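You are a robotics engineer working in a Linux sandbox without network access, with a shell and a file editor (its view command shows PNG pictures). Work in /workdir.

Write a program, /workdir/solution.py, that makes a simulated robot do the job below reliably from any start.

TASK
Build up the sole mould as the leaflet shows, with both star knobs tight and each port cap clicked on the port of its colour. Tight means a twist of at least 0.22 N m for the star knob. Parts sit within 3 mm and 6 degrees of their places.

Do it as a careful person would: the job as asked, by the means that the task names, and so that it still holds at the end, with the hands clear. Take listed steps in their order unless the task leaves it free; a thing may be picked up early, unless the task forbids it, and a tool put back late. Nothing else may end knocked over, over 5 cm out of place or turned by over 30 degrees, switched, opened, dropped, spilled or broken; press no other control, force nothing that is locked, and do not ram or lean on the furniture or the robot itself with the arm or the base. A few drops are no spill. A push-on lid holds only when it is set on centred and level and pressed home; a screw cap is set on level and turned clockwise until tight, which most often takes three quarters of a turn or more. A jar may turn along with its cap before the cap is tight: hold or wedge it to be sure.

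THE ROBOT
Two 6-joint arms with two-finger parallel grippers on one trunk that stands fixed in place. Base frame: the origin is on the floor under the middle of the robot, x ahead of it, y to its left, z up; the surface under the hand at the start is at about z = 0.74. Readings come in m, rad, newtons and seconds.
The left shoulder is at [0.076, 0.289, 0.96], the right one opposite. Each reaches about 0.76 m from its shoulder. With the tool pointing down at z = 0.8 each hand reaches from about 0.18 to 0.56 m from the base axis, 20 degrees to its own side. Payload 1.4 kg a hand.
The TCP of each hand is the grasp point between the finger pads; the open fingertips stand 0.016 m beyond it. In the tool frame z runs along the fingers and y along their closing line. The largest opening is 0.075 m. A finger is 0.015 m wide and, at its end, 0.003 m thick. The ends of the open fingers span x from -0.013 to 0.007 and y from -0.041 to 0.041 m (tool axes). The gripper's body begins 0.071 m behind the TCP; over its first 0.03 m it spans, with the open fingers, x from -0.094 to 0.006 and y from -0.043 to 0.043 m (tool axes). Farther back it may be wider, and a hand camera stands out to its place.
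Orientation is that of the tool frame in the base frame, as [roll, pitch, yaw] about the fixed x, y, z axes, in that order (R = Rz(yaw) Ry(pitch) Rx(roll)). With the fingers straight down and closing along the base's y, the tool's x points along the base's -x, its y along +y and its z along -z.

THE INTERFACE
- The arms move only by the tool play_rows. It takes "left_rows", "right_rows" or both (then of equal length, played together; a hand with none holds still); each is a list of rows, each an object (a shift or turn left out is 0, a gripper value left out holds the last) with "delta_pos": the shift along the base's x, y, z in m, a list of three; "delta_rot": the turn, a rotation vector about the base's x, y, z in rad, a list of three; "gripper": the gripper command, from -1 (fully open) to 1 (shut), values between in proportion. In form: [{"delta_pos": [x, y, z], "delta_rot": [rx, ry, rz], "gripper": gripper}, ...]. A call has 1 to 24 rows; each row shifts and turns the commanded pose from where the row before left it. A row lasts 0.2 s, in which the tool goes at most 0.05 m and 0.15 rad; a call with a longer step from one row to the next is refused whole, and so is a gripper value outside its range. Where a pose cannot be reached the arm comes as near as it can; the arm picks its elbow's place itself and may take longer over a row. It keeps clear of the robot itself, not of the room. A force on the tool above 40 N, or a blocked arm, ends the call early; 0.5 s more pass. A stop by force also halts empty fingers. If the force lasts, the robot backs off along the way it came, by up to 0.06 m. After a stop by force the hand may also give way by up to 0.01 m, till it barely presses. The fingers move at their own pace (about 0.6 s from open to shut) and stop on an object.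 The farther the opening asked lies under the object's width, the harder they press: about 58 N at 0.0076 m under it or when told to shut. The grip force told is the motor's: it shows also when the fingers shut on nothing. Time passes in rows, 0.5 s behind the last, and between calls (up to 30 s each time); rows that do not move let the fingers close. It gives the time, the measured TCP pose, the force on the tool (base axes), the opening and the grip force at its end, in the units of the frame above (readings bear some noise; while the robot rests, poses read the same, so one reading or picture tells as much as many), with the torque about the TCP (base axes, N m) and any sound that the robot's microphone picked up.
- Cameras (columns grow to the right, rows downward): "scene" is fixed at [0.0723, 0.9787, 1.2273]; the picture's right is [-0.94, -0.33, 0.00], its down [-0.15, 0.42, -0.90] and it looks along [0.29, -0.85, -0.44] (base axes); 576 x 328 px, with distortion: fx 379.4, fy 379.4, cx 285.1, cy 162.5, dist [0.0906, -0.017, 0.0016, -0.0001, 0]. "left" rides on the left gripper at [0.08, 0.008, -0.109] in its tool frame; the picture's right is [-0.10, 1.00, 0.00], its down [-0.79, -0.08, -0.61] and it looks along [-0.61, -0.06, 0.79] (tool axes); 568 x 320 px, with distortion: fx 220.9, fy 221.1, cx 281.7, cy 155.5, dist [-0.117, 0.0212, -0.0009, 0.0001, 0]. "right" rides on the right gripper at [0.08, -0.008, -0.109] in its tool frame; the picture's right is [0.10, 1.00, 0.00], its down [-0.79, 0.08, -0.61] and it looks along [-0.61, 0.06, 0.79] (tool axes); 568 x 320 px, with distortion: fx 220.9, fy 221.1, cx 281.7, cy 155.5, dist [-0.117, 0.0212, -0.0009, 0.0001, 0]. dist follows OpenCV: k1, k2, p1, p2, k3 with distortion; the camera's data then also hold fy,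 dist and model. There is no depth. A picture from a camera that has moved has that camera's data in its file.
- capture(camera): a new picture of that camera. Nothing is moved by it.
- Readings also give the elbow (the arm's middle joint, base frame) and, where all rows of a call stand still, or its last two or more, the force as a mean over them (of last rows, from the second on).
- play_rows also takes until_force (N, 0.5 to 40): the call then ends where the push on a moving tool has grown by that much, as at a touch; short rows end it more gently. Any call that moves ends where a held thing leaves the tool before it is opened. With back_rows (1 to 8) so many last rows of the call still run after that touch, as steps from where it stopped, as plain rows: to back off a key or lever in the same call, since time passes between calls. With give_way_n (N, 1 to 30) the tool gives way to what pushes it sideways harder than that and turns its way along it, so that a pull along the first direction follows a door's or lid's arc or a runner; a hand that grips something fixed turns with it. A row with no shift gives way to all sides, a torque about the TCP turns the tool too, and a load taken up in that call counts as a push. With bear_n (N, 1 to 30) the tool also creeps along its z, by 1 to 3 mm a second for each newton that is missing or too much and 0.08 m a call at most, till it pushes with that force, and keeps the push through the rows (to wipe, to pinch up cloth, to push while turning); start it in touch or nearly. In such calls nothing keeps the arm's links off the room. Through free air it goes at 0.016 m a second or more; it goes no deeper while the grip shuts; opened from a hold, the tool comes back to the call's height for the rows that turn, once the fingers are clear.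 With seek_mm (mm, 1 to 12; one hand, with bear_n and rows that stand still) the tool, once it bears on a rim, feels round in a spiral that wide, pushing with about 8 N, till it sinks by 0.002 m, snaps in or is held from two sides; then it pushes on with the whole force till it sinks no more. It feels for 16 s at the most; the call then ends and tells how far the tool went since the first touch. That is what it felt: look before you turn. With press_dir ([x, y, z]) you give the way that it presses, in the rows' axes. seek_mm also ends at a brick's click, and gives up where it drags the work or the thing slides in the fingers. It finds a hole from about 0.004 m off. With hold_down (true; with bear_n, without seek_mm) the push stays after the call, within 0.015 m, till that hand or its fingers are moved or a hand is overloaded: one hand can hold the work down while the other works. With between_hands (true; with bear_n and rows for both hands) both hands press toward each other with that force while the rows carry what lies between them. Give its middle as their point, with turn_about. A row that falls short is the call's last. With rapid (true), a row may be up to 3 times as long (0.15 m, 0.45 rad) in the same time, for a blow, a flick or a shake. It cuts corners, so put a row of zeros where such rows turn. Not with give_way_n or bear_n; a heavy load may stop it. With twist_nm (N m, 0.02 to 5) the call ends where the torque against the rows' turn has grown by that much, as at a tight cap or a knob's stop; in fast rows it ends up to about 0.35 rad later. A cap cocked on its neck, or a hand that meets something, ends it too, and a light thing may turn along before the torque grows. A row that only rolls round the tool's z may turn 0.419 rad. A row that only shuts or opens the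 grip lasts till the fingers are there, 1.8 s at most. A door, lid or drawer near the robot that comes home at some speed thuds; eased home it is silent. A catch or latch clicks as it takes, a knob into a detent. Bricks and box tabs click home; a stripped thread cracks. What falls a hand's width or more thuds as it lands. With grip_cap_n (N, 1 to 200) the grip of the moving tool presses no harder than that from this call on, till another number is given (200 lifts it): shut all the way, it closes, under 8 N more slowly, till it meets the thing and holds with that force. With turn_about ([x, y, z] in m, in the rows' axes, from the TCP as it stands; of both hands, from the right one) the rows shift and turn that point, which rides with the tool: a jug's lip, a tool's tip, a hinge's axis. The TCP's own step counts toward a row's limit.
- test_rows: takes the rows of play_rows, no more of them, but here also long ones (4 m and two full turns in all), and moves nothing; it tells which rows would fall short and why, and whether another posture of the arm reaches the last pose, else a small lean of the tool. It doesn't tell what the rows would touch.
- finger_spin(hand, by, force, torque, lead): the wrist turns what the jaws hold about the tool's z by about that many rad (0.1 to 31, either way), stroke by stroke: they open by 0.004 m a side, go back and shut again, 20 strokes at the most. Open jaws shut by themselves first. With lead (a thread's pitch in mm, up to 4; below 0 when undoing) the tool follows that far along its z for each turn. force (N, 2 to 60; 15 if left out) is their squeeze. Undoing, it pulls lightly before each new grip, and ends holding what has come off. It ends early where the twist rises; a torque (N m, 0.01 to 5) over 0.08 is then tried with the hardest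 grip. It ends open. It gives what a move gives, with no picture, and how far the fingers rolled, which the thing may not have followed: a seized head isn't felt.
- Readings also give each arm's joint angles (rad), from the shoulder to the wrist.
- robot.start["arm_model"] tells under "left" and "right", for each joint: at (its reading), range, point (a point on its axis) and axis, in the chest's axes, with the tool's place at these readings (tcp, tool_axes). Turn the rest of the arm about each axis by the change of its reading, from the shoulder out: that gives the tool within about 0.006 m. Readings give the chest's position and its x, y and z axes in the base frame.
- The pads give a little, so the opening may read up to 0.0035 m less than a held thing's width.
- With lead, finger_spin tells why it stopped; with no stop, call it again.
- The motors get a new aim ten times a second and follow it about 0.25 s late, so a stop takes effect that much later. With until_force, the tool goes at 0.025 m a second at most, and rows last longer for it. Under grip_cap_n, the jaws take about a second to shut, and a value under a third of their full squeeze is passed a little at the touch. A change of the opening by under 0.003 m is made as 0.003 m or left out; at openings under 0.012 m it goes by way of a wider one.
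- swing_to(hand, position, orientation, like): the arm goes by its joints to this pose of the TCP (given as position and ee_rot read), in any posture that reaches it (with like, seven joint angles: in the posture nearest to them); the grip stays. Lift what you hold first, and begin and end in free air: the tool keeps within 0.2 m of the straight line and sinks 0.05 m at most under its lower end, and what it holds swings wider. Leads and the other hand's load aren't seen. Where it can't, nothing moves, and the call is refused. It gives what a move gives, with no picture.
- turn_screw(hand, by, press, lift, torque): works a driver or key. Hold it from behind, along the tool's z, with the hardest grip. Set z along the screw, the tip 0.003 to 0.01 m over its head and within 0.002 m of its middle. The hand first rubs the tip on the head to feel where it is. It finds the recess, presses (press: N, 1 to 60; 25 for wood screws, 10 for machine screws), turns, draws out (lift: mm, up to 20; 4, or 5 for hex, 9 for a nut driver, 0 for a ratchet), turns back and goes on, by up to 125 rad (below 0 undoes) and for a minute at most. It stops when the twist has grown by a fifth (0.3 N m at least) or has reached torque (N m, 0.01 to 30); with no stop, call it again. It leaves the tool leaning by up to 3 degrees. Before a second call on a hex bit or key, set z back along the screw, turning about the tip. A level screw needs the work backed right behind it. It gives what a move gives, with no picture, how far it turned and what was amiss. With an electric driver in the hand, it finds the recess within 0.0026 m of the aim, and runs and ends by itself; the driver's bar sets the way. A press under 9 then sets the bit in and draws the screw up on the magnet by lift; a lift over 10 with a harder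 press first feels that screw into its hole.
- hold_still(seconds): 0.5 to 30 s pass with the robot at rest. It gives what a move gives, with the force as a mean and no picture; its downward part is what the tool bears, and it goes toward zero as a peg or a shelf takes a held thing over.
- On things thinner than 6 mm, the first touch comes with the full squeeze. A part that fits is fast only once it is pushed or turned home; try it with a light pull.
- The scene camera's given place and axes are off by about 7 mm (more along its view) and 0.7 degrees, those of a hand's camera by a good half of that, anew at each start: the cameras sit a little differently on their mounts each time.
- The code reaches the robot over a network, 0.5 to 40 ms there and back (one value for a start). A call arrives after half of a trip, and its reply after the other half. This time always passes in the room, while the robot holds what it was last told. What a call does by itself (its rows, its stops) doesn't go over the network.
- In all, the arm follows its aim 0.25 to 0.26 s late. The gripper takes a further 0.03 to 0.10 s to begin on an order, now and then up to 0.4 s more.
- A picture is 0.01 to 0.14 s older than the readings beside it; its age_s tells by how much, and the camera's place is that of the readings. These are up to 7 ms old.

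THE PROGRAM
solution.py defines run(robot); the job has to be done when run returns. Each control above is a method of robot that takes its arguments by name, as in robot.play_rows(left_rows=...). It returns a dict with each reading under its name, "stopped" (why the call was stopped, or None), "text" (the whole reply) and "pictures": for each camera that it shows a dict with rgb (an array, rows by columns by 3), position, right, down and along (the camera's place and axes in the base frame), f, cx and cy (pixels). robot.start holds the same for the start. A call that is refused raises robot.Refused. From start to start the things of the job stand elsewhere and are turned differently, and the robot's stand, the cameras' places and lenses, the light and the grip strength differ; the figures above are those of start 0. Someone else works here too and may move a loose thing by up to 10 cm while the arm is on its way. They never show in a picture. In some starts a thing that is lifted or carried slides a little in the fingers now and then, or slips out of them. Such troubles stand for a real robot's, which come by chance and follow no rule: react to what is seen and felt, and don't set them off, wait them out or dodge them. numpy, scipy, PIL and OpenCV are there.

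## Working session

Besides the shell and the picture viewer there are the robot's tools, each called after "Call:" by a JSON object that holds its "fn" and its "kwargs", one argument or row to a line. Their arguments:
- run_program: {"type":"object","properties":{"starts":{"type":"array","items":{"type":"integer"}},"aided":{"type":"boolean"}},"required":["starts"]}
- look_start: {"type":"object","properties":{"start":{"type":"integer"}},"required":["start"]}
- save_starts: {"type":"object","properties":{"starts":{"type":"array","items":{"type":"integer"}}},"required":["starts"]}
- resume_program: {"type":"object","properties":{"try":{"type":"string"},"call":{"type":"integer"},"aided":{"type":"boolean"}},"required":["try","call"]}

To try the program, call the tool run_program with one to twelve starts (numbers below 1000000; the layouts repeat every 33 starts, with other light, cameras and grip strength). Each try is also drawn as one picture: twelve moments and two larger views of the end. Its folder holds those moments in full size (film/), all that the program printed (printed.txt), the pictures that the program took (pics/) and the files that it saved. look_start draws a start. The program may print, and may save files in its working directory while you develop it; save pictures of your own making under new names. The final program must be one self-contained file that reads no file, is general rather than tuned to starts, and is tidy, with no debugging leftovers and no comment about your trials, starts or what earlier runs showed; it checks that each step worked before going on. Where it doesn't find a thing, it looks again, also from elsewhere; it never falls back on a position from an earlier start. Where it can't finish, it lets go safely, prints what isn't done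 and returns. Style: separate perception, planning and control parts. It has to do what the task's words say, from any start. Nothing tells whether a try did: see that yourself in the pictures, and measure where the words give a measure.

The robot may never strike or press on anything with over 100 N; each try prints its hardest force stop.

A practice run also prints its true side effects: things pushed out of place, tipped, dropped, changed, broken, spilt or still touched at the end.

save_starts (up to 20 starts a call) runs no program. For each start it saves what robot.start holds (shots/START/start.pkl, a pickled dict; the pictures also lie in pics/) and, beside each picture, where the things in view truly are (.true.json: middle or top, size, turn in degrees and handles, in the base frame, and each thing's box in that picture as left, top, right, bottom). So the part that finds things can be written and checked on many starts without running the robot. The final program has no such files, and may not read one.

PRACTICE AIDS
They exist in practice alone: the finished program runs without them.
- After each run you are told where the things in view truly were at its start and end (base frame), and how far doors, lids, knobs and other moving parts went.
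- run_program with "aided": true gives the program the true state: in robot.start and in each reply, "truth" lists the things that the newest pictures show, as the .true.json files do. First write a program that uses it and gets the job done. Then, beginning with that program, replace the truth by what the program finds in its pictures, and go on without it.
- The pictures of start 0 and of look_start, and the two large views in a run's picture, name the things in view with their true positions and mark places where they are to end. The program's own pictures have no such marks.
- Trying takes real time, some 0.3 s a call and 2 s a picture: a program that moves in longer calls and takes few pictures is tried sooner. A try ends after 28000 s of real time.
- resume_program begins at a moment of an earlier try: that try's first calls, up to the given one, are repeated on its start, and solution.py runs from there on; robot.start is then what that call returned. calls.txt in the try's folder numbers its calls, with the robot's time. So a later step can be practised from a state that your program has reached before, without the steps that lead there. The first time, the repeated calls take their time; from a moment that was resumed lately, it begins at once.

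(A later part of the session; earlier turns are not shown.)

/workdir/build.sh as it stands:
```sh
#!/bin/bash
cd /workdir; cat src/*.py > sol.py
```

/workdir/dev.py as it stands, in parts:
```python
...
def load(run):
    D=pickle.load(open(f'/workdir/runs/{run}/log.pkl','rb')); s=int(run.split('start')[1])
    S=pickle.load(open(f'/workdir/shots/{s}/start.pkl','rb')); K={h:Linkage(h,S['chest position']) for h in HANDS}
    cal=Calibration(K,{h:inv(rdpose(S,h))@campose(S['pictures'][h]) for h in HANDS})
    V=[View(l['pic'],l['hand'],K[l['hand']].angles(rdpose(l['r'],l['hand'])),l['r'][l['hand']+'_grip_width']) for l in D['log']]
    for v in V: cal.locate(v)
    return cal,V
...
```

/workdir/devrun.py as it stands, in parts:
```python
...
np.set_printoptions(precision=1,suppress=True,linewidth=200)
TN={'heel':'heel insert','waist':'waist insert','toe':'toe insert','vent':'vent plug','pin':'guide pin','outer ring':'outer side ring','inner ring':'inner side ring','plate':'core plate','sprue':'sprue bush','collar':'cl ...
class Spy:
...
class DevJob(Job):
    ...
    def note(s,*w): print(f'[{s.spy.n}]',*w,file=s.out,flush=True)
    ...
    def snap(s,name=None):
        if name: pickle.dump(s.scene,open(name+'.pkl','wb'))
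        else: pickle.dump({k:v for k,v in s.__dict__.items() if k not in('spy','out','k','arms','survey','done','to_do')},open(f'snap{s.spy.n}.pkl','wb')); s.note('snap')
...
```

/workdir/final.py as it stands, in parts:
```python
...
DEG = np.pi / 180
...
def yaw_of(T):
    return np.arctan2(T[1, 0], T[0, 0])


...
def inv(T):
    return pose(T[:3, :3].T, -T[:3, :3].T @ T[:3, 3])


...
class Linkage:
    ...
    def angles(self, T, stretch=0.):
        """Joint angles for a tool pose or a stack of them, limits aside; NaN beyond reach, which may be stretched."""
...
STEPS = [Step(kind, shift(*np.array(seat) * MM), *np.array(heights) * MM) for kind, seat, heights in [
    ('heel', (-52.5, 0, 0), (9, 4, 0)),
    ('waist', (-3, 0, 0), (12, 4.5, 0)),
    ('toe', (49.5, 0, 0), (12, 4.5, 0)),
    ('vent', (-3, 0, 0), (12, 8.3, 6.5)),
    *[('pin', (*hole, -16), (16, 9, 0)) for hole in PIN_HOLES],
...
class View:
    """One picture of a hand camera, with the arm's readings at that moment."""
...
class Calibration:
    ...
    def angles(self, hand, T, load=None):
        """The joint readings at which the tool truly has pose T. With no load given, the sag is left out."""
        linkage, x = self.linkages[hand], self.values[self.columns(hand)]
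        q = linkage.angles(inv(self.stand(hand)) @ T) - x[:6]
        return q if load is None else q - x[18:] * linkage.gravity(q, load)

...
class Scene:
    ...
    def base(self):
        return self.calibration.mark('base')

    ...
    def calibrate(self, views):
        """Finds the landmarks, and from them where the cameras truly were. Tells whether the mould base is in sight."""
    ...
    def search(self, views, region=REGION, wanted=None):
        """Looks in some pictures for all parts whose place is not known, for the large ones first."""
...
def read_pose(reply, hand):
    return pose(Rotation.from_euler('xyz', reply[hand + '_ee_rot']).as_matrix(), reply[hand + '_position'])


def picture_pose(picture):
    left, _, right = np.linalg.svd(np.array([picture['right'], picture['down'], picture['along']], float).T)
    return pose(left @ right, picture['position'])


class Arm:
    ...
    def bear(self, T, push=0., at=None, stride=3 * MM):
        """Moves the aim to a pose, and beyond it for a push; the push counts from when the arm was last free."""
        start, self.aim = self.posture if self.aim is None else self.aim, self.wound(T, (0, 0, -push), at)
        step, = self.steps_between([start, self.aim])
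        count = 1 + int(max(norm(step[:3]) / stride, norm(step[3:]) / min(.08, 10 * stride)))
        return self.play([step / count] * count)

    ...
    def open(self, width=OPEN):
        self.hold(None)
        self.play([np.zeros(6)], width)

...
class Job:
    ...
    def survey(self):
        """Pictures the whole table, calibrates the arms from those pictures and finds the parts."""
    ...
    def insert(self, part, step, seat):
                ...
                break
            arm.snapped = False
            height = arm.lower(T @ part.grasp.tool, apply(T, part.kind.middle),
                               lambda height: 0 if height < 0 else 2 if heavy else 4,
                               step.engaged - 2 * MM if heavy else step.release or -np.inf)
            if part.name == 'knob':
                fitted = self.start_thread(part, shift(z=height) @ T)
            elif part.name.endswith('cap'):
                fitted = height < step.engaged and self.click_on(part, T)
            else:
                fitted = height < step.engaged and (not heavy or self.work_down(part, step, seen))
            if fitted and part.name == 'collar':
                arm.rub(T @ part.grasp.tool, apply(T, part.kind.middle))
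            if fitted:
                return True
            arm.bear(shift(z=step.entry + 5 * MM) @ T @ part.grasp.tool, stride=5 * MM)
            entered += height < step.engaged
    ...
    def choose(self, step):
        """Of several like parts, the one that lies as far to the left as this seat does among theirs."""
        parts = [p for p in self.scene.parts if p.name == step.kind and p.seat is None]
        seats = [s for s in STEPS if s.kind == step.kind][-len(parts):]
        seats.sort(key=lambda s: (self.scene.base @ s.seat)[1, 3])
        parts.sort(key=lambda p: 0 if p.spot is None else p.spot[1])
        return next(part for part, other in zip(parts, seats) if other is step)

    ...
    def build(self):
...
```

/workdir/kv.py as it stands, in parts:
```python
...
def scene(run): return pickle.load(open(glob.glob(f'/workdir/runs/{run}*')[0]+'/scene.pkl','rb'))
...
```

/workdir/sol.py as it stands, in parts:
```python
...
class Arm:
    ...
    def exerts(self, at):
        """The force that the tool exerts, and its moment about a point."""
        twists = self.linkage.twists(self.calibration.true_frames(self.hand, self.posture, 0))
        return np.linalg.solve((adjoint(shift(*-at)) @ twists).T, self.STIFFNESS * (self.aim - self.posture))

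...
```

```bash
cd /workdir; ./build.sh; cat > ex8.py <<'E'
from devrun import *
class Enough(BaseException): pass
def finish(job,inserts=2):
    sc=job.scene
    for p in sc.parts: p.seat=None
    for k in range(len(STEPS)-1): job.choose(STEPS[k]).seat=STEPS[k].seat
    job.to_do=STEPS[-1:]; job.survey=lambda:None; job.done=defaultdict(list)
    job.note('cap',[(p.spot,p.pose is None) for p in sc.parts if p.name=='blue cap'],'base',sc.base[:3,3]*1e3,yaw_of(sc.base)/DEG)
    count=[0]; ins=job.insert; click=job.click_on
    def insert(*a):
        if count[0]>=inserts: raise Enough
        count[0]+=1; return ins(*a)
    def click_on(part,T):
        arm=job.arms[part.hand]; bear=arm.bear
        def b(*a,**k):
            r=bear(*a,**k)
            if arm.aim is not None:
                job.note('      q',np.round(arm.posture*100),'aim',np.round(arm.aim*100),'exerts',arm.exerts(T[:3,3])[:3],'|',' '.join(l for l in arm.reply['text'].split('\n') if not l.startswith(('left_','right_','chest','clock')))[:300])
            return r
        arm.bear=b
        try: return click(part,T)
        finally: del arm.bear
    job.__dict__['insert']=insert; job.__dict__['click_on']=click_on; job.snap=lambda *a:None
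    try: job.build()
    except Enough: job.note('enough')
    except Exception as e: job.note(traceback.format_exc()[-900:]); print('STOP',repr(e)[:100])
    print('left',len(job.to_do))
E
cat > solution.py <<'E'
import sys; sys.path.insert(0,'/workdir')
from ex8 import *
def run(robot):
    job=DevJob(robot); job.survey(); job.snap(); finish(job,2)
E
python -c "import solution"
```

```text
(no output)
```

Call:
{"fn": "resume_program", "kwargs": {
  "try": "066_start139",
  "call": 1482,
  "aided": true
}}

```text
start 139: the program crashed; ended at 1877 s after 0 calls; force stops 0; side effects: none; picture: runs/067_start139/film.png
truly, at the start (base frame, m): mould base middle [0.357, 0.145, 0.775], turned -143.0 degrees; outer side ring middle [0.284, 0.45, 0.76], turned -83.0 degrees; inner side ring middle [0.367, 0.46, 0.76], turned -83.0 degrees; core plate middle [0.473, 0.473, 0.774], turned -83.0 degrees; heel insert middle [0.277, -0.065, 0.754], turned -150.0 degrees; waist insert middle [0.312, -0.15, 0.754], turned -90.0 degrees; toe insert middle [0.312, -0.233, 0.754], turned -90.0 degrees; vent plug middle [0.368, -0.031, 0.755], turned -70.0 degrees; guide pin middle [0.515, -0.05, 0.777], turned -90.0 degrees; guide pin middle [0.515, -0.092, 0.777], turned -90.0 degrees; guide pin middle [0.515, -0.134, 0.777], turned -90.0 degrees; guide pin middle [0.515, -0.176, 0.777], turned -90.0 degrees; sprue bush middle [0.375, -0.172, 0.759], turned 69.0 degrees; clamp collar middle [0.36, -0.085, 0.752], turned -26.0 degrees; clamp collar middle [0.254, -0.256, 0.752], turned -100.0 degrees; star knob middle [0.43, -0.062, 0.76], turned 129.0 degrees
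truly, at the end (base frame, m): mould base middle [0.357, 0.145, 0.775], turned -143.0 degrees; outer side ring middle [0.34, 0.167, 0.774], turned -143.0 degrees; inner side ring middle [0.373, 0.123, 0.774], turned -144.0 degrees; core plate middle [0.356, 0.145, 0.8], turned -143.0 degrees; heel insert middle [0.398, 0.176, 0.768], turned -144.0 degrees; waist insert middle [0.359, 0.147, 0.768], turned -144.0 degrees; toe insert middle [0.318, 0.116, 0.768], turned -144.0 degrees; vent plug middle [0.359, 0.147, 0.769], turned 134.0 degrees; guide pin middle [0.396, 0.226, 0.775], turned -155.0 degrees; guide pin middle [0.446, 0.159, 0.775], turned 2.0 degrees; sprue bush middle [0.316, 0.115, 0.797], turned 139.0 degrees; clamp collar middle [0.448, 0.212, 0.798], turned 165.0 degrees; clamp collar middle [0.266, 0.077, 0.798], turned -152.0 degrees; star knob middle [0.448, 0.212, 0.814], turned -22.0 degrees; star knob middle [0.266, 0.078, 0.814], turned -92.0 degrees; red port cap middle [0.418, 0.26, 0.774], turned -132.0 degrees
Traceback (most recent call last):
  File "solution.py", line 4, in run
    job=DevJob(robot); job.survey(); job.snap(); finish(job,2)
  File "/workdir/devrun.py", line 22, in __init__
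    if resume is None: Job.__init__(s,s.spy); return
                       ~~~~~~~~~~~~^^^^^^^^^
  File "/workdir/sol.py", line 2199, in __init__
    mounts = {hand: inv(read_pose(start, hand)) @ picture_pose(start['pictures'][hand]) for hand in HANDS}
                                                               ~~~~~~~~~~~~~~~~~^^^^^^
KeyError: 'left'
```

```bash
cd /workdir; cat > solution.py <<'E'
import sys; sys.path.insert(0,'/workdir')
from ex8 import *
def run(robot):
    a=robot.capture(camera='left'); b=robot.capture(camera='right'); b['pictures']={**a['pictures'],**b['pictures']}
    robot.start={**robot.start,**b}
    job=DevJob(robot); job.survey(); job.snap(); finish(job,2)
E
```

```text
(no output)
```

Call:
{"fn": "resume_program", "kwargs": {
  "try": "066_start139",
  "call": 1482,
  "aided": true
}}

```text
start 139: the program crashed; ended at 2037 s after 197 calls; force stops 0; side effects: none; picture: runs/068_start139/film.png
truly, at the start (base frame, m): mould base middle [0.357, 0.145, 0.775], turned -143.0 degrees; outer side ring middle [0.284, 0.45, 0.76], turned -83.0 degrees; inner side ring middle [0.367, 0.46, 0.76], turned -83.0 degrees; core plate middle [0.473, 0.473, 0.774], turned -83.0 degrees; heel insert middle [0.277, -0.065, 0.754], turned -150.0 degrees; waist insert middle [0.312, -0.15, 0.754], turned -90.0 degrees; toe insert middle [0.312, -0.233, 0.754], turned -90.0 degrees; vent plug middle [0.368, -0.031, 0.755], turned -70.0 degrees; guide pin middle [0.515, -0.05, 0.777], turned -90.0 degrees; guide pin middle [0.515, -0.092, 0.777], turned -90.0 degrees; guide pin middle [0.515, -0.134, 0.777], turned -90.0 degrees; guide pin middle [0.515, -0.176, 0.777], turned -90.0 degrees; sprue bush middle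 [0.375, -0.172, 0.759], turned 69.0 degrees; clamp collar middle [0.36, -0.085, 0.752], turned -26.0 degrees; clamp collar middle [0.254, -0.256, 0.752], turned -100.0 degrees; star knob middle [0.43, -0.062, 0.76], turned 129.0 degrees
truly, at the end (base frame, m): mould base middle [0.357, 0.145, 0.775], turned -143.0 degrees; outer side ring middle [0.34, 0.167, 0.774], turned -143.0 degrees; core plate middle [0.356, 0.145, 0.8], turned -143.0 degrees; guide pin middle [0.396, 0.226, 0.775], turned -155.0 degrees; guide pin middle [0.446, 0.159, 0.775], turned 2.0 degrees; sprue bush middle [0.316, 0.115, 0.797], turned 139.0 degrees; clamp collar middle [0.448, 0.212, 0.798], turned 165.0 degrees; clamp collar middle [0.266, 0.077, 0.798], turned -152.0 degrees; star knob middle [0.448, 0.212, 0.814], turned -22.0 degrees; star knob middle [0.266, 0.078, 0.814], turned -92.0 degrees; red port cap middle [0.418, 0.26, 0.774], turned -132.0 degrees; blue port cap middle [0.35, -0.038, 0.76], turned 154.0 degrees; mould plate board middle [0.393, 0.463, 0.75], turned -83.0 degrees; mould parts board middle [0.4, -0.15, 0.751], turned -90.0 degrees
Traceback (most recent call last):
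  File "solution.py", line 6, in run
    job=DevJob(robot); job.survey(); job.snap(); finish(job,2)
                       ~~~~~~~~~~^^
  File "/workdir/sol.py", line 2225, in survey
    raise Lost('the mould base is not to be seen')
sol.Lost: the mould base is not to be seen
```

```bash
cd /workdir; d=$(ls -d runs/068*); cut -c1-330 $d/log.txt | tail -90
```

```text
(no output)
```

```bash
cd /workdir; cp solution.py dev_solution.py; cp final_066.py solution.py; grep -n "def survey(" -A32 src/h_job.py; grep -n "def find_base" -A32 src/*.py | cut -d- -f3-
```

```text
63:    def survey(self):
64-        """Pictures the whole table, calibrates the arms from those pictures and finds the parts."""
65-        views = []
66-        self.arms['right'].follow([self.arms['right'].linkage.angles(survey_pose(*SURVEY['right'][-1]))])
67-        for rise in (0, .03):
68-            for hand, arm in self.arms.items():
69-                for place in SURVEY[hand]:
70-                    arm.follow([arm.linkage.raised(arm.linkage.angles(survey_pose(*place)), rise)])
71-                    views.append(arm.look())
72-            if self.scene.calibrate(views):
73-                break
74-        else:
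75-            raise Lost('the mould base is not to be seen')
76-        self.scene.search(views)
77-        self.keep('survey', None, views, None)
78-        for part in self.scene.parts:
79-            if part.missing:
80-                self.note('missing', part.name)
81-                self.follow_hints(part)
82-
83-    def travel(self, hand, T, opening=None):
84-        """Takes an arm to a pose over everything, after the other arm has gone to rest."""
85-        if self.working not in (None, hand):
86-            self.rest()
87-        self.working, arm, part = hand, self.arms[hand], self.held_by(hand)
88-        points = [gripper_skin(round(width, 3)) for width in (arm.width, opening) if width is not None]
89-        if part:
90-            radius, corners = part.kind.radius, part.kind.corners
91-            inner = grid_points(-radius, radius, -radius, radius, .012, corners[:, 2].min())
92-            inner = inner[part.kind.shape.solids.distance(inner) < 8 * MM]
93-            points.append(apply(part.grasp.held, np.vstack([corners, inner])))
94-        for clearance in (CLEARANCE, 4 * CLEARANCE):
95-            up, onward = Planner(self.scene).way(hand, arm.posture, arm.posture_for(T), np.vstack(points), clearance)
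src/e_scene.py:295:    def find_base(self, views):
        calibration, shape = self.calibration, LANDMARKS['base']
        fits = {view: fit for view in views for fit in self.base_fits(view)}
        if not fits:
            return False
        best = max(fits.values(), key=lambda fit: fit.hits).pose
        calibration.marks['base'] = flat(*best[:2, 3], TABLE + BASE_HEIGHT * MM, yaw_of(best))
        for view, fit in fits.items():
            calibration.add(view, 'base', fit)
        calibration.solve(3, robust=False)
        calibration.solve(2)
        shown = {view: len(Edges(view, shape, self.base, view.blockers).points) for view in views if view not in fits}
        for view in sorted((v for v in shown if shown[v] >= 40), key=shown.get, reverse=True):
            calibration.locate(view)
            doubt = calibration.doubt_of(view, 'base')
            T = search_pose([view], shape, self.base, doubt) if np.trace(doubt[:3, :3]) > (2 * MM) ** 2 else self.base
            fit = fit_pose([view], shape, T, 4 * doubt + spread(1, .3), reaches=(5, 3, 2, 1.5))
            if fit.hits > max(30, .6 * fit.edges):
                calibration.add(view, 'base', fit)
                calibration.solve(1)
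        calibration.solve(3)
        return True

    def find_boards(self, views):
        top = TopView(views, self.REGION, TABLE + BOARD_HEIGHT * MM, 4 * MM)
        channels = top.mean(lambda c: (likeness(c, 'wood')[..., None] > .7) * (c[..., :1] > (0, .75)), 2)
        for name, has_rack in (('parts board', True), ('plates board', False)):
            x, y, _ = LANDMARKS[name].corners[0].max(0)
            points = grid_points(-x - .026, x + .026, -y - .026, y + .026, top.step)
            inside = (abs(points[:, :2]) < (x, y)).all(1)
            weights = np.c_[np.where(inside, 1, -2),
                            4 * has_rack * inside * (abs(points[:, 0] - RACK_SPRUE[0] * MM) < .015)]
            score, yaw = top.match(channels, lambda a: (apply(turn(2, a), points), weights),
```

```bash
cd /workdir; grep -n "def base_fits" -A26 src/e_scene.py | cut -d- -f2-; grep -n "def calibrate" -A25 src/e_scene.py | cut -d- -f2-; grep -n "def track\|def register\|def sight" -A25 src/e_scene.py | cut -d- -f2- | head -60; ls runs/066_start139/pics/ | head -5; cat runs/066_start139/pics/006_right.json 2>/dev/null; grep -n "class View" -A28 src/d_vision.py | cut -d- -f2-; grep -n "def look" -A14 src/g_control.py | cut -d- -f2-
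```

```text
278:    def base_fits(view):
        """Good fits of the base that start from a red and a blue spot at the ports' distance."""
        red, green, blue = np.moveaxis(view.rgb.astype(float), 2, 0)
        spots = []
        for mask in ((red > 1.9 * green) & (red > 1.6 * blue) & (red > 60),
                     (blue > 2 * red) & (blue > 1.4 * green) & (blue > 60)):
            _, _, stats, middles = cv2.connectedComponentsWithStats(mask.astype(np.uint8))
            spots.append([m for m, area in zip(middles[1:], stats[1:, 4]) if 15 <= area <= 1500])
        for pair in itertools.product(*spots):
            a, b = view.on_plane(pair, TABLE + BASE_HEIGHT * MM)
            if abs(norm(b - a) / norm(np.subtract(*PORTS.values()) * MM) - 1) < .15:
                T = flat(*(a + b) / 2, np.arctan2(*(b - a)[1::-1])) @ shift(y=-PORTS['red'][1] * MM)
                T = search_pose([view], LANDMARKS['base'], T, spread(np.array([4, 4, 12]), np.array([3, 3, 1.5])))
                fit = fit_pose([view], LANDMARKS['base'], T, spread(20, 5), reaches=(6, 4, 3, 2, 1.5))
                if fit.hits > max(80, .75 * fit.edges):
                    yield fit

    def find_base(self, views):
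        calibration, shape = self.calibration, LANDMARKS['base']
        fits = {view: fit for view in views for fit in self.base_fits(view)}
        if not fits:
            return False
        best = max(fits.values(), key=lambda fit: fit.hits).pose
        calibration.marks['base'] = flat(*best[:2, 3], TABLE + BASE_HEIGHT * MM, yaw_of(best))
        for view, fit in fits.items():
            calibration.add(view, 'base', fit)
        calibration.solve(3, robust=False)
232:    def calibrate(self, views):
        """Finds the landmarks, and from them where the cameras truly were. Tells whether the mould base is in sight."""
        self.calibration.sightings.clear()
        self.locate(views)
        for hand in HANDS:
            self.sight_fingers([v for v in views if v.hand == hand])
        self.calibration.solve(2, robust=False)
        self.locate(views)
        if not self.find_base(views):
            return False
        self.whites = {hand: self.table_colour([v for v in views if v.hand == hand]) for hand in HANDS}
        self.locate(views)
        self.find_boards(views)
        for _ in range(3):
            del self.calibration.sightings[len(HANDS):]
            for view, name in itertools.product(views, LANDMARKS):
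                fit = fit_pose([view], LANDMARKS[name], self.calibration.mark(name), spread(2, .5),
                               reaches=(5, 3, 2, 1.5))
                if fit.hits > max(20, .4 * fit.edges):
                    self.calibration.add(view, name, fit)
            self.calibration.solve(3)
            self.locate(views)
        self.calibration.carry_on(0)
        self.find_leaflet(views)
        self.find_table(views)
        return True
259:    def sight_fingers(self, views):
        """The fingers stay put in a hand's pictures, while all else changes."""
        view = copy.copy(views[0])
        view.rgb = np.sort([v.rgb for v in views], 0)[int(.8 * len(views))]
        shape, doubt = gripper_shape(view.width), self.calibration.doubt_of(view, 'fingers')
        T = search_pose([view], shape, view.tool, doubt, own_gripper=False)
        self.calibration.add(view, 'fingers', fit_pose([view], shape, T, doubt, own_gripper=False))

    @staticmethod
    def table_colour(views):
        colours = []
        for view in views:
            colour, quality = view.look_at(grid_points(.25, .65, -.35, .6, .01, TABLE)[None])
            colour = colour[quality > 0]
            if len(colour):
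                colours.append(np.median(colour[colour[:, 1] >= np.percentile(colour[:, 1], 70)], 0))
        return np.median(colours, 0)

    @staticmethod
    def base_fits(view):
        """Good fits of the base that start from a red and a blue spot at the ports' distance."""
        red, green, blue = np.moveaxis(view.rgb.astype(float), 2, 0)
        spots = []
        for mask in ((red > 1.9 * green) & (red > 1.6 * blue) & (red > 60),
                     (blue > 2 * red) & (blue > 1.4 * green) & (blue > 60)):
            _, _, stats, middles = cv2.connectedComponentsWithStats(mask.astype(np.uint8))
000_left.json
000_left.png
000_right.json
000_right.png
000_scene.json
7:class View:
    """One picture of a hand camera, with the arm's readings at that moment."""
    LIGHT = np.linspace(0, 1, 256, dtype=np.float32) ** 2.2

    def __init__(self, picture, hand, reading, width, load=0.):
        self.rgb = np.ascontiguousarray(picture['rgb'][..., :3])
        self.focal = np.array([picture['f'], picture['fy']])
        self.centre = np.array([picture['cx'], picture['cy']])
        self.lens = np.array(picture['dist'], float)
        self.size = np.array(self.rgb.shape[1::-1])
        self.hand, self.reading, self.width, self.load = hand, reading, width, load
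        self.tool = self.camera = None      # calibrated poses
        self.blockers = Solids([])
        self.white = None                   # the table's colour
        self.base = None                    # the base's pose as this picture alone shows it

    def pixels(self, points):
        """Where points given in the camera's frame appear."""
        x, y = np.moveaxis(np.clip(points[..., :2] / np.maximum(points[..., 2:], MM), -2, 2), -1, 0)
        k1, k2, p1, p2, k3 = self.lens
        r2 = x * x + y * y
        gain = 1 + r2 * (k1 + r2 * (k2 + r2 * k3))
        return np.stack([x * gain + 2 * p1 * x * y + p2 * (r2 + 2 * x * x),
                         y * gain + p1 * (r2 + 2 * y * y) + 2 * p2 * x * y], -1) * self.focal + self.centre

    def from_tool(self):
        """The same view with the tool frame in the place of the base frame."""
        view, back = copy.copy(self), inv(self.tool)
        view.tool, view.camera, view.blockers = np.eye(4), back @ self.camera, self.blockers.placed(back)
249:    def look(self):
        self.come_to_rest()
        picture = self.robot.capture(camera=self.hand)['pictures'][self.hand]
        return View(picture, self.hand, self.posture, self.width, self.load)
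```

```bash
cd /workdir; cat > ex9.py <<'E'
from ex8 import *
import json
from PIL import Image
def old_views(job,run):
    fs=sorted((f for f in glob.glob(f'/workdir/runs/{run}/pics/*.png') if 'scene' not in f and not f.split('/')[-1].startswith('000')),key=lambda f:int(f.split('/')[-1].split('_')[0]))
    st=job.spy.start; V=[]
    for f in fs[:27]:
        h='left' if 'left' in f.split('/')[-1] else 'right'; p=json.load(open(f[:-4]+'.json')); p['rgb']=np.array(Image.open(f)); p.setdefault('f',p.get('fx'))
        M=inv(read_pose(st,h))@picture_pose(st['pictures'][h])
        V.append(View(p,h,job.arms[h].linkage.angles(picture_pose(p)@inv(M),stretch=1.),.075))
    return V
def setup(robot):
    a=robot.capture(camera='left'); b=robot.capture(camera='right'); b['pictures']={**a['pictures'],**b['pictures']}
    robot.start={**robot.start,**b}
    job=DevJob(robot); V=old_views(job,'066_start139'); job.note([v.hand[0] for v in V])
    assert job.scene.calibrate(V); job.scene.search(V)
    p=next(p for p in job.scene.parts if p.name=='blue cap'); p.pose=None; p.spot=np.array([.35,-.038,.76])
    job.working='right'; job.snap(); return job
E
cat > solution.py <<'E'
import sys; sys.path.insert(0,'/workdir')
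from ex9 import *
def run(robot):
    finish(setup(robot),2)
E
cat runs/066_start139/pics/$(ls runs/066_start139/pics | grep json | sed -n 5p); python -c "import solution"
```

```text
{"position": [0.3251, 0.1466, 1.0422], "right": [0.0978, 0.9952, -0.0131], "down": [0.8192, -0.073, 0.5689], "along": [0.5652, -0.0664, -0.8222], "f": 220.9, "cx": 281.7, "cy": 155.5, "fy": 221.1, "dist": [-0.117, 0.0212, -0.0009, 0.0001, 0], "model": "radial", "age_s": 0.033}
```

Call:
{"fn": "resume_program", "kwargs": {
  "try": "066_start139",
  "call": 1482,
  "aided": true
}}

```text
start 139: the program ran to its end; ended at 1996 s after 82 calls; force stops 0; side effects: none; picture: runs/069_start139/film.png
truly, at the start (base frame, m): mould base middle [0.357, 0.145, 0.775], turned -143.0 degrees; outer side ring middle [0.284, 0.45, 0.76], turned -83.0 degrees; inner side ring middle [0.367, 0.46, 0.76], turned -83.0 degrees; core plate middle [0.473, 0.473, 0.774], turned -83.0 degrees; heel insert middle [0.277, -0.065, 0.754], turned -150.0 degrees; waist insert middle [0.312, -0.15, 0.754], turned -90.0 degrees; toe insert middle [0.312, -0.233, 0.754], turned -90.0 degrees; vent plug middle [0.368, -0.031, 0.755], turned -70.0 degrees; guide pin middle [0.515, -0.05, 0.777], turned -90.0 degrees; guide pin middle [0.515, -0.092, 0.777], turned -90.0 degrees; guide pin middle [0.515, -0.134, 0.777], turned -90.0 degrees; guide pin middle [0.515, -0.176, 0.777], turned -90.0 degrees; sprue bush middle [0.375, -0.172, 0.759], turned 69.0 degrees; clamp collar middle [0.36, -0.085, 0.752], turned -26.0 degrees; clamp collar middle [0.254, -0.256, 0.752], turned -100.0 degrees; star knob middle [0.43, -0.062, 0.76], turned 129.0 degrees
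truly, at the end (base frame, m): mould base middle [0.357, 0.145, 0.775], turned -143.0 degrees; outer side ring middle [0.34, 0.167, 0.774], turned -143.0 degrees; core plate middle [0.356, 0.145, 0.8], turned -143.0 degrees; guide pin middle [0.267, 0.131, 0.775], turned 115.0 degrees; guide pin middle [0.318, 0.064, 0.775], turned 138.0 degrees; sprue bush middle [0.316, 0.115, 0.797], turned 139.0 degrees; clamp collar middle [0.448, 0.212, 0.798], turned 165.0 degrees; clamp collar middle [0.266, 0.077, 0.798], turned -152.0 degrees; star knob middle [0.448, 0.212, 0.814], turned -22.0 degrees; star knob middle [0.266, 0.078, 0.814], turned -92.0 degrees; red port cap middle [0.418, 0.26, 0.774], turned -132.0 degrees; blue port cap middle [0.229, 0.12, 0.774], turned -95.0 degrees; mould plate board middle [0.393, 0.463, 0.75], turned -83.0 degrees; mould parts board middle [0.4, -0.15, 0.751], turned -90.0 degrees
left 0
```

```bash
cd /workdir; cp solution.py dev_solution.py; cp final_066.py solution.py; d=$(ls -d runs/069*); cut -c1-330 $d/log.txt | tail -110
```

```text
[0] ['l', 'l', 'l', 'l', 'l', 'l', 'l', 'l', 'l', 'l', 'l', 'l', 'l', 'l', 'r', 'r', 'r', 'r', 'r', 'r', 'r', 'r', 'r', 'r', 'r', 'r', 'r']
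[0] snap
[0] cap [(array([ 0.3, -0. ,  0.8]), True)] base [355.  145.7 762. ] -143.77270395258455
[0] STEP 17 blue cap t None
[22]   inspect blue cap ['0.86', '0.83'] paint 0.94 ends 1.6 lean 0 [-0.3 -0.  -0.3]
[22] blue cap left tight False cost 1.1 tilt 0 touch [ 0.  0. 11.]
[27]   before 0.71 paint 0.87 [ 0.2  0.4 -0.1 -0.  -0.   0. ]
[30]   at grasp [-0.6 -0.1 -0.9 -0.1 -0.1 -0.1]
[31]   width 0.0164 0.0177
[34]   in hand 1  0.93 p0.86 e0.9 [-1.7 -0.1 -0.4  0.1  0.1  0. ] base [-0.1 -0.1  0.1]
[34]       true-est (tool axes) [ 1.  -0.9 -1. ] tilt 1 est 0.4
[38]   in hand 1  0.93 p0.84 e0.4 [-0.1 -0.  -0.2  0.   0.5  0. ] base [ 0.  -0.3 -0.3]
[38]       true-est (tool axes) [ 0.8  1.7 -1.5] tilt 0 est 0.3
[41]   in hand 1  0.60 p0.71 e0.3 [ 0.   0.  -0.  -0.   0.1  0. ] base [-0.4 -0.6 -0.3]
[41]       true-est (tool axes) [-0.2  1.1 -2.1] tilt 0 est 0.5
[45]   over seat [ 0.5 -0.6  2.5 -0.1 -0.2  0.2]
[46]     lower 0 N [ 1.6 -1.1 12.8 -0.3 -0.4 -0.2] -3.4
[47]     lower 0 N [ 1.5 -1.4 12.6 -0.3 -0.3 -0.3] -7.2
[48]     lower 2 N [ 1.5 -1.2 12.4 -0.3 -0.4 -0.4] -9.3
[49]     lower 4 N [ 1.7 -1.  12.3 -0.2 -0.1 -0.4] -11.6
[49]   fitted False 12.3
[53]   in hand 1  0.67 p0.72 e0.3 [ 0.1  0.   0.  -0.   0.2 -0. ] base [-0.3 -0.6 -0.4]
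[53]       true-est (tool axes) [-0.   0.6 -2.1] tilt 1 est 0.3
[56]   over seat [ 0.3  0.2  2.5  0.  -0.1  0.2]
[57]     lower 0 N [-0.1 -0.3 11.9 -0.2 -0.  -0.3] -2.6
[58]     lower 0 N [ 0.1  0.2  4.1 -0.2 -0.  -0.2] 0.9
[59]     lower 0 N [ 0.1 -0.4  0.4 -0.   0.  -0.3] -3.7
[60]     lower 0 N [ 0.1 -0.4  0.3 -0.   0.  -0.3] -3.7
[61]     lower 2 N [ 0.4 -0.1  0.1  0.1 -0.  -0.3] -5.5
[62]     lower 4 N [ 0.4  0.1 -0.1  0.2  0.1 -0.3] -7.6
[63]       q [ -68.   28.  235.   51.   -3. -110.] aim [ -68.   30.  236.   49.   -5. -111.] exerts [-1.9  0.9 -6.8] | left joints allow a turn about the tool's z of: [2.094, -0.873]
[63]     push 6 False [0.3, 0.2, 7.9] [ 0.4  0.5 -0.2  0.2  0.1 -0.3]
[64]       q [ -69.   28.  235.   51.   -4. -111.] aim [ -68.   31.  237.   48.   -7. -111.] exerts [ -0.3   1.  -10.9] | left joints allow a turn about the tool's z of: [2.094, -0.873]
[64]     push 10 False [-1.5, 1.5, 11.3] [ 0.4  0.7 -0.4  0.4 -0.1 -0.2]
[65]       q [ -69.   28.  235.   51.   -4. -111.] aim [ -68.   32.  238.   48.   -8. -111.] exerts [ -1.2   2.  -14.4] | left joints allow a turn about the tool's z of: [2.094, -0.873]
[65]     push 14 False [-0.5, 0.8, 16.3] [ 0.4  0.9 -0.7  0.5 -0.1 -0.4]
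[66]       q [ -68.   28.  235.   50.   -4. -111.] aim [ -68.   33.  239.   47.   -9. -111.] exerts [  0.4  -0.5 -18.4] | left joints allow a turn about the tool's z of: [2.094, -0.873]
[66]     push 18 False [0.2, 0.0, 19.3] [ 0.8  1.2 -1.   0.3 -0.3 -0.2]
[67]       q [ -69.   28.  235.   50.   -4. -111.] aim [ -68.   34.  240.   46.  -11. -111.] exerts [ -0.4   0.7 -22. ] | left joints allow a turn about the tool's z of: [2.094, -0.175]
[67]     push 22 False [-0.4, 1.1, 22.7] [ 0.6  1.3 -1.3  0.4 -0.2 -0.3]
[68]       q [ -68.   28.  235.   50.   -4. -110.] aim [ -68.   35.  240.   45.  -12. -111.] exerts [ -1.3  -0.9 -24.9] | left joints allow a turn about the tool's z of: [2.094, 0.0] heard: snap
[68]     push 26 True [-0.6, 0.3, 23.1] [ 1.1  2.5 -2.2  0.4 -0.2 -0.2]
[68]   fitted True -0.1
[79]   on seat 2 0.70 paint 0.91 ends 1.2 height 0.4
[80]   TRUE blue cap [117.3 -57.1  12. ] z [ 0. 24.] tilt 0 yaw 48.0
```

```bash
cd /workdir; cp final_066.py solution.py; cmp solution.py runs/066_start164/solution.py && echo "identical to the tested file"; grep -n "^import\|^from" solution.py; grep -n "open(\|pickle\|truth\|/workdir" solution.py | grep -v "arm.open\|def open\|\].open\|self.open"; mkdir -p /tmp/chk && cp solution.py /tmp/chk && cd /tmp/chk && python -c "import solution; print(solution.run)"; cd /workdir; for d in runs/066_*; do echo "$d: $(tail -1 $d/printed.txt) | slipped $(grep -c 'slipped out' $d/printed.txt)"; done
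```

```text
identical to the tested file
6:import contextlib
7:import copy
8:import functools
9:import itertools
10:from collections import defaultdict, namedtuple
12:import cv2
13:import numpy as np
14:from scipy.interpolate import CubicSpline
15:from scipy.spatial import ConvexHull
16:from scipy.spatial.transform import Rotation
<function run at 0x7fea269dad40>
runs/066_start135: The mould is built up. | slipped 1
runs/066_start139: Not done: blue cap | slipped 0
runs/066_start141: The mould is built up. | slipped 0
runs/066_start143: The mould is built up. | slipped 0
runs/066_start156: The mould is built up. | slipped 0
runs/066_start157: The mould is built up. | slipped 2
runs/066_start159: The mould is built up. | slipped 0
runs/066_start160: The mould is built up. | slipped 0
runs/066_start161: The mould is built up. | slipped 1
runs/066_start162: The mould is built up. | slipped 0
runs/066_start163: The mould is built up. | slipped 0
runs/066_start164: The mould is built up. | slipped 0
```

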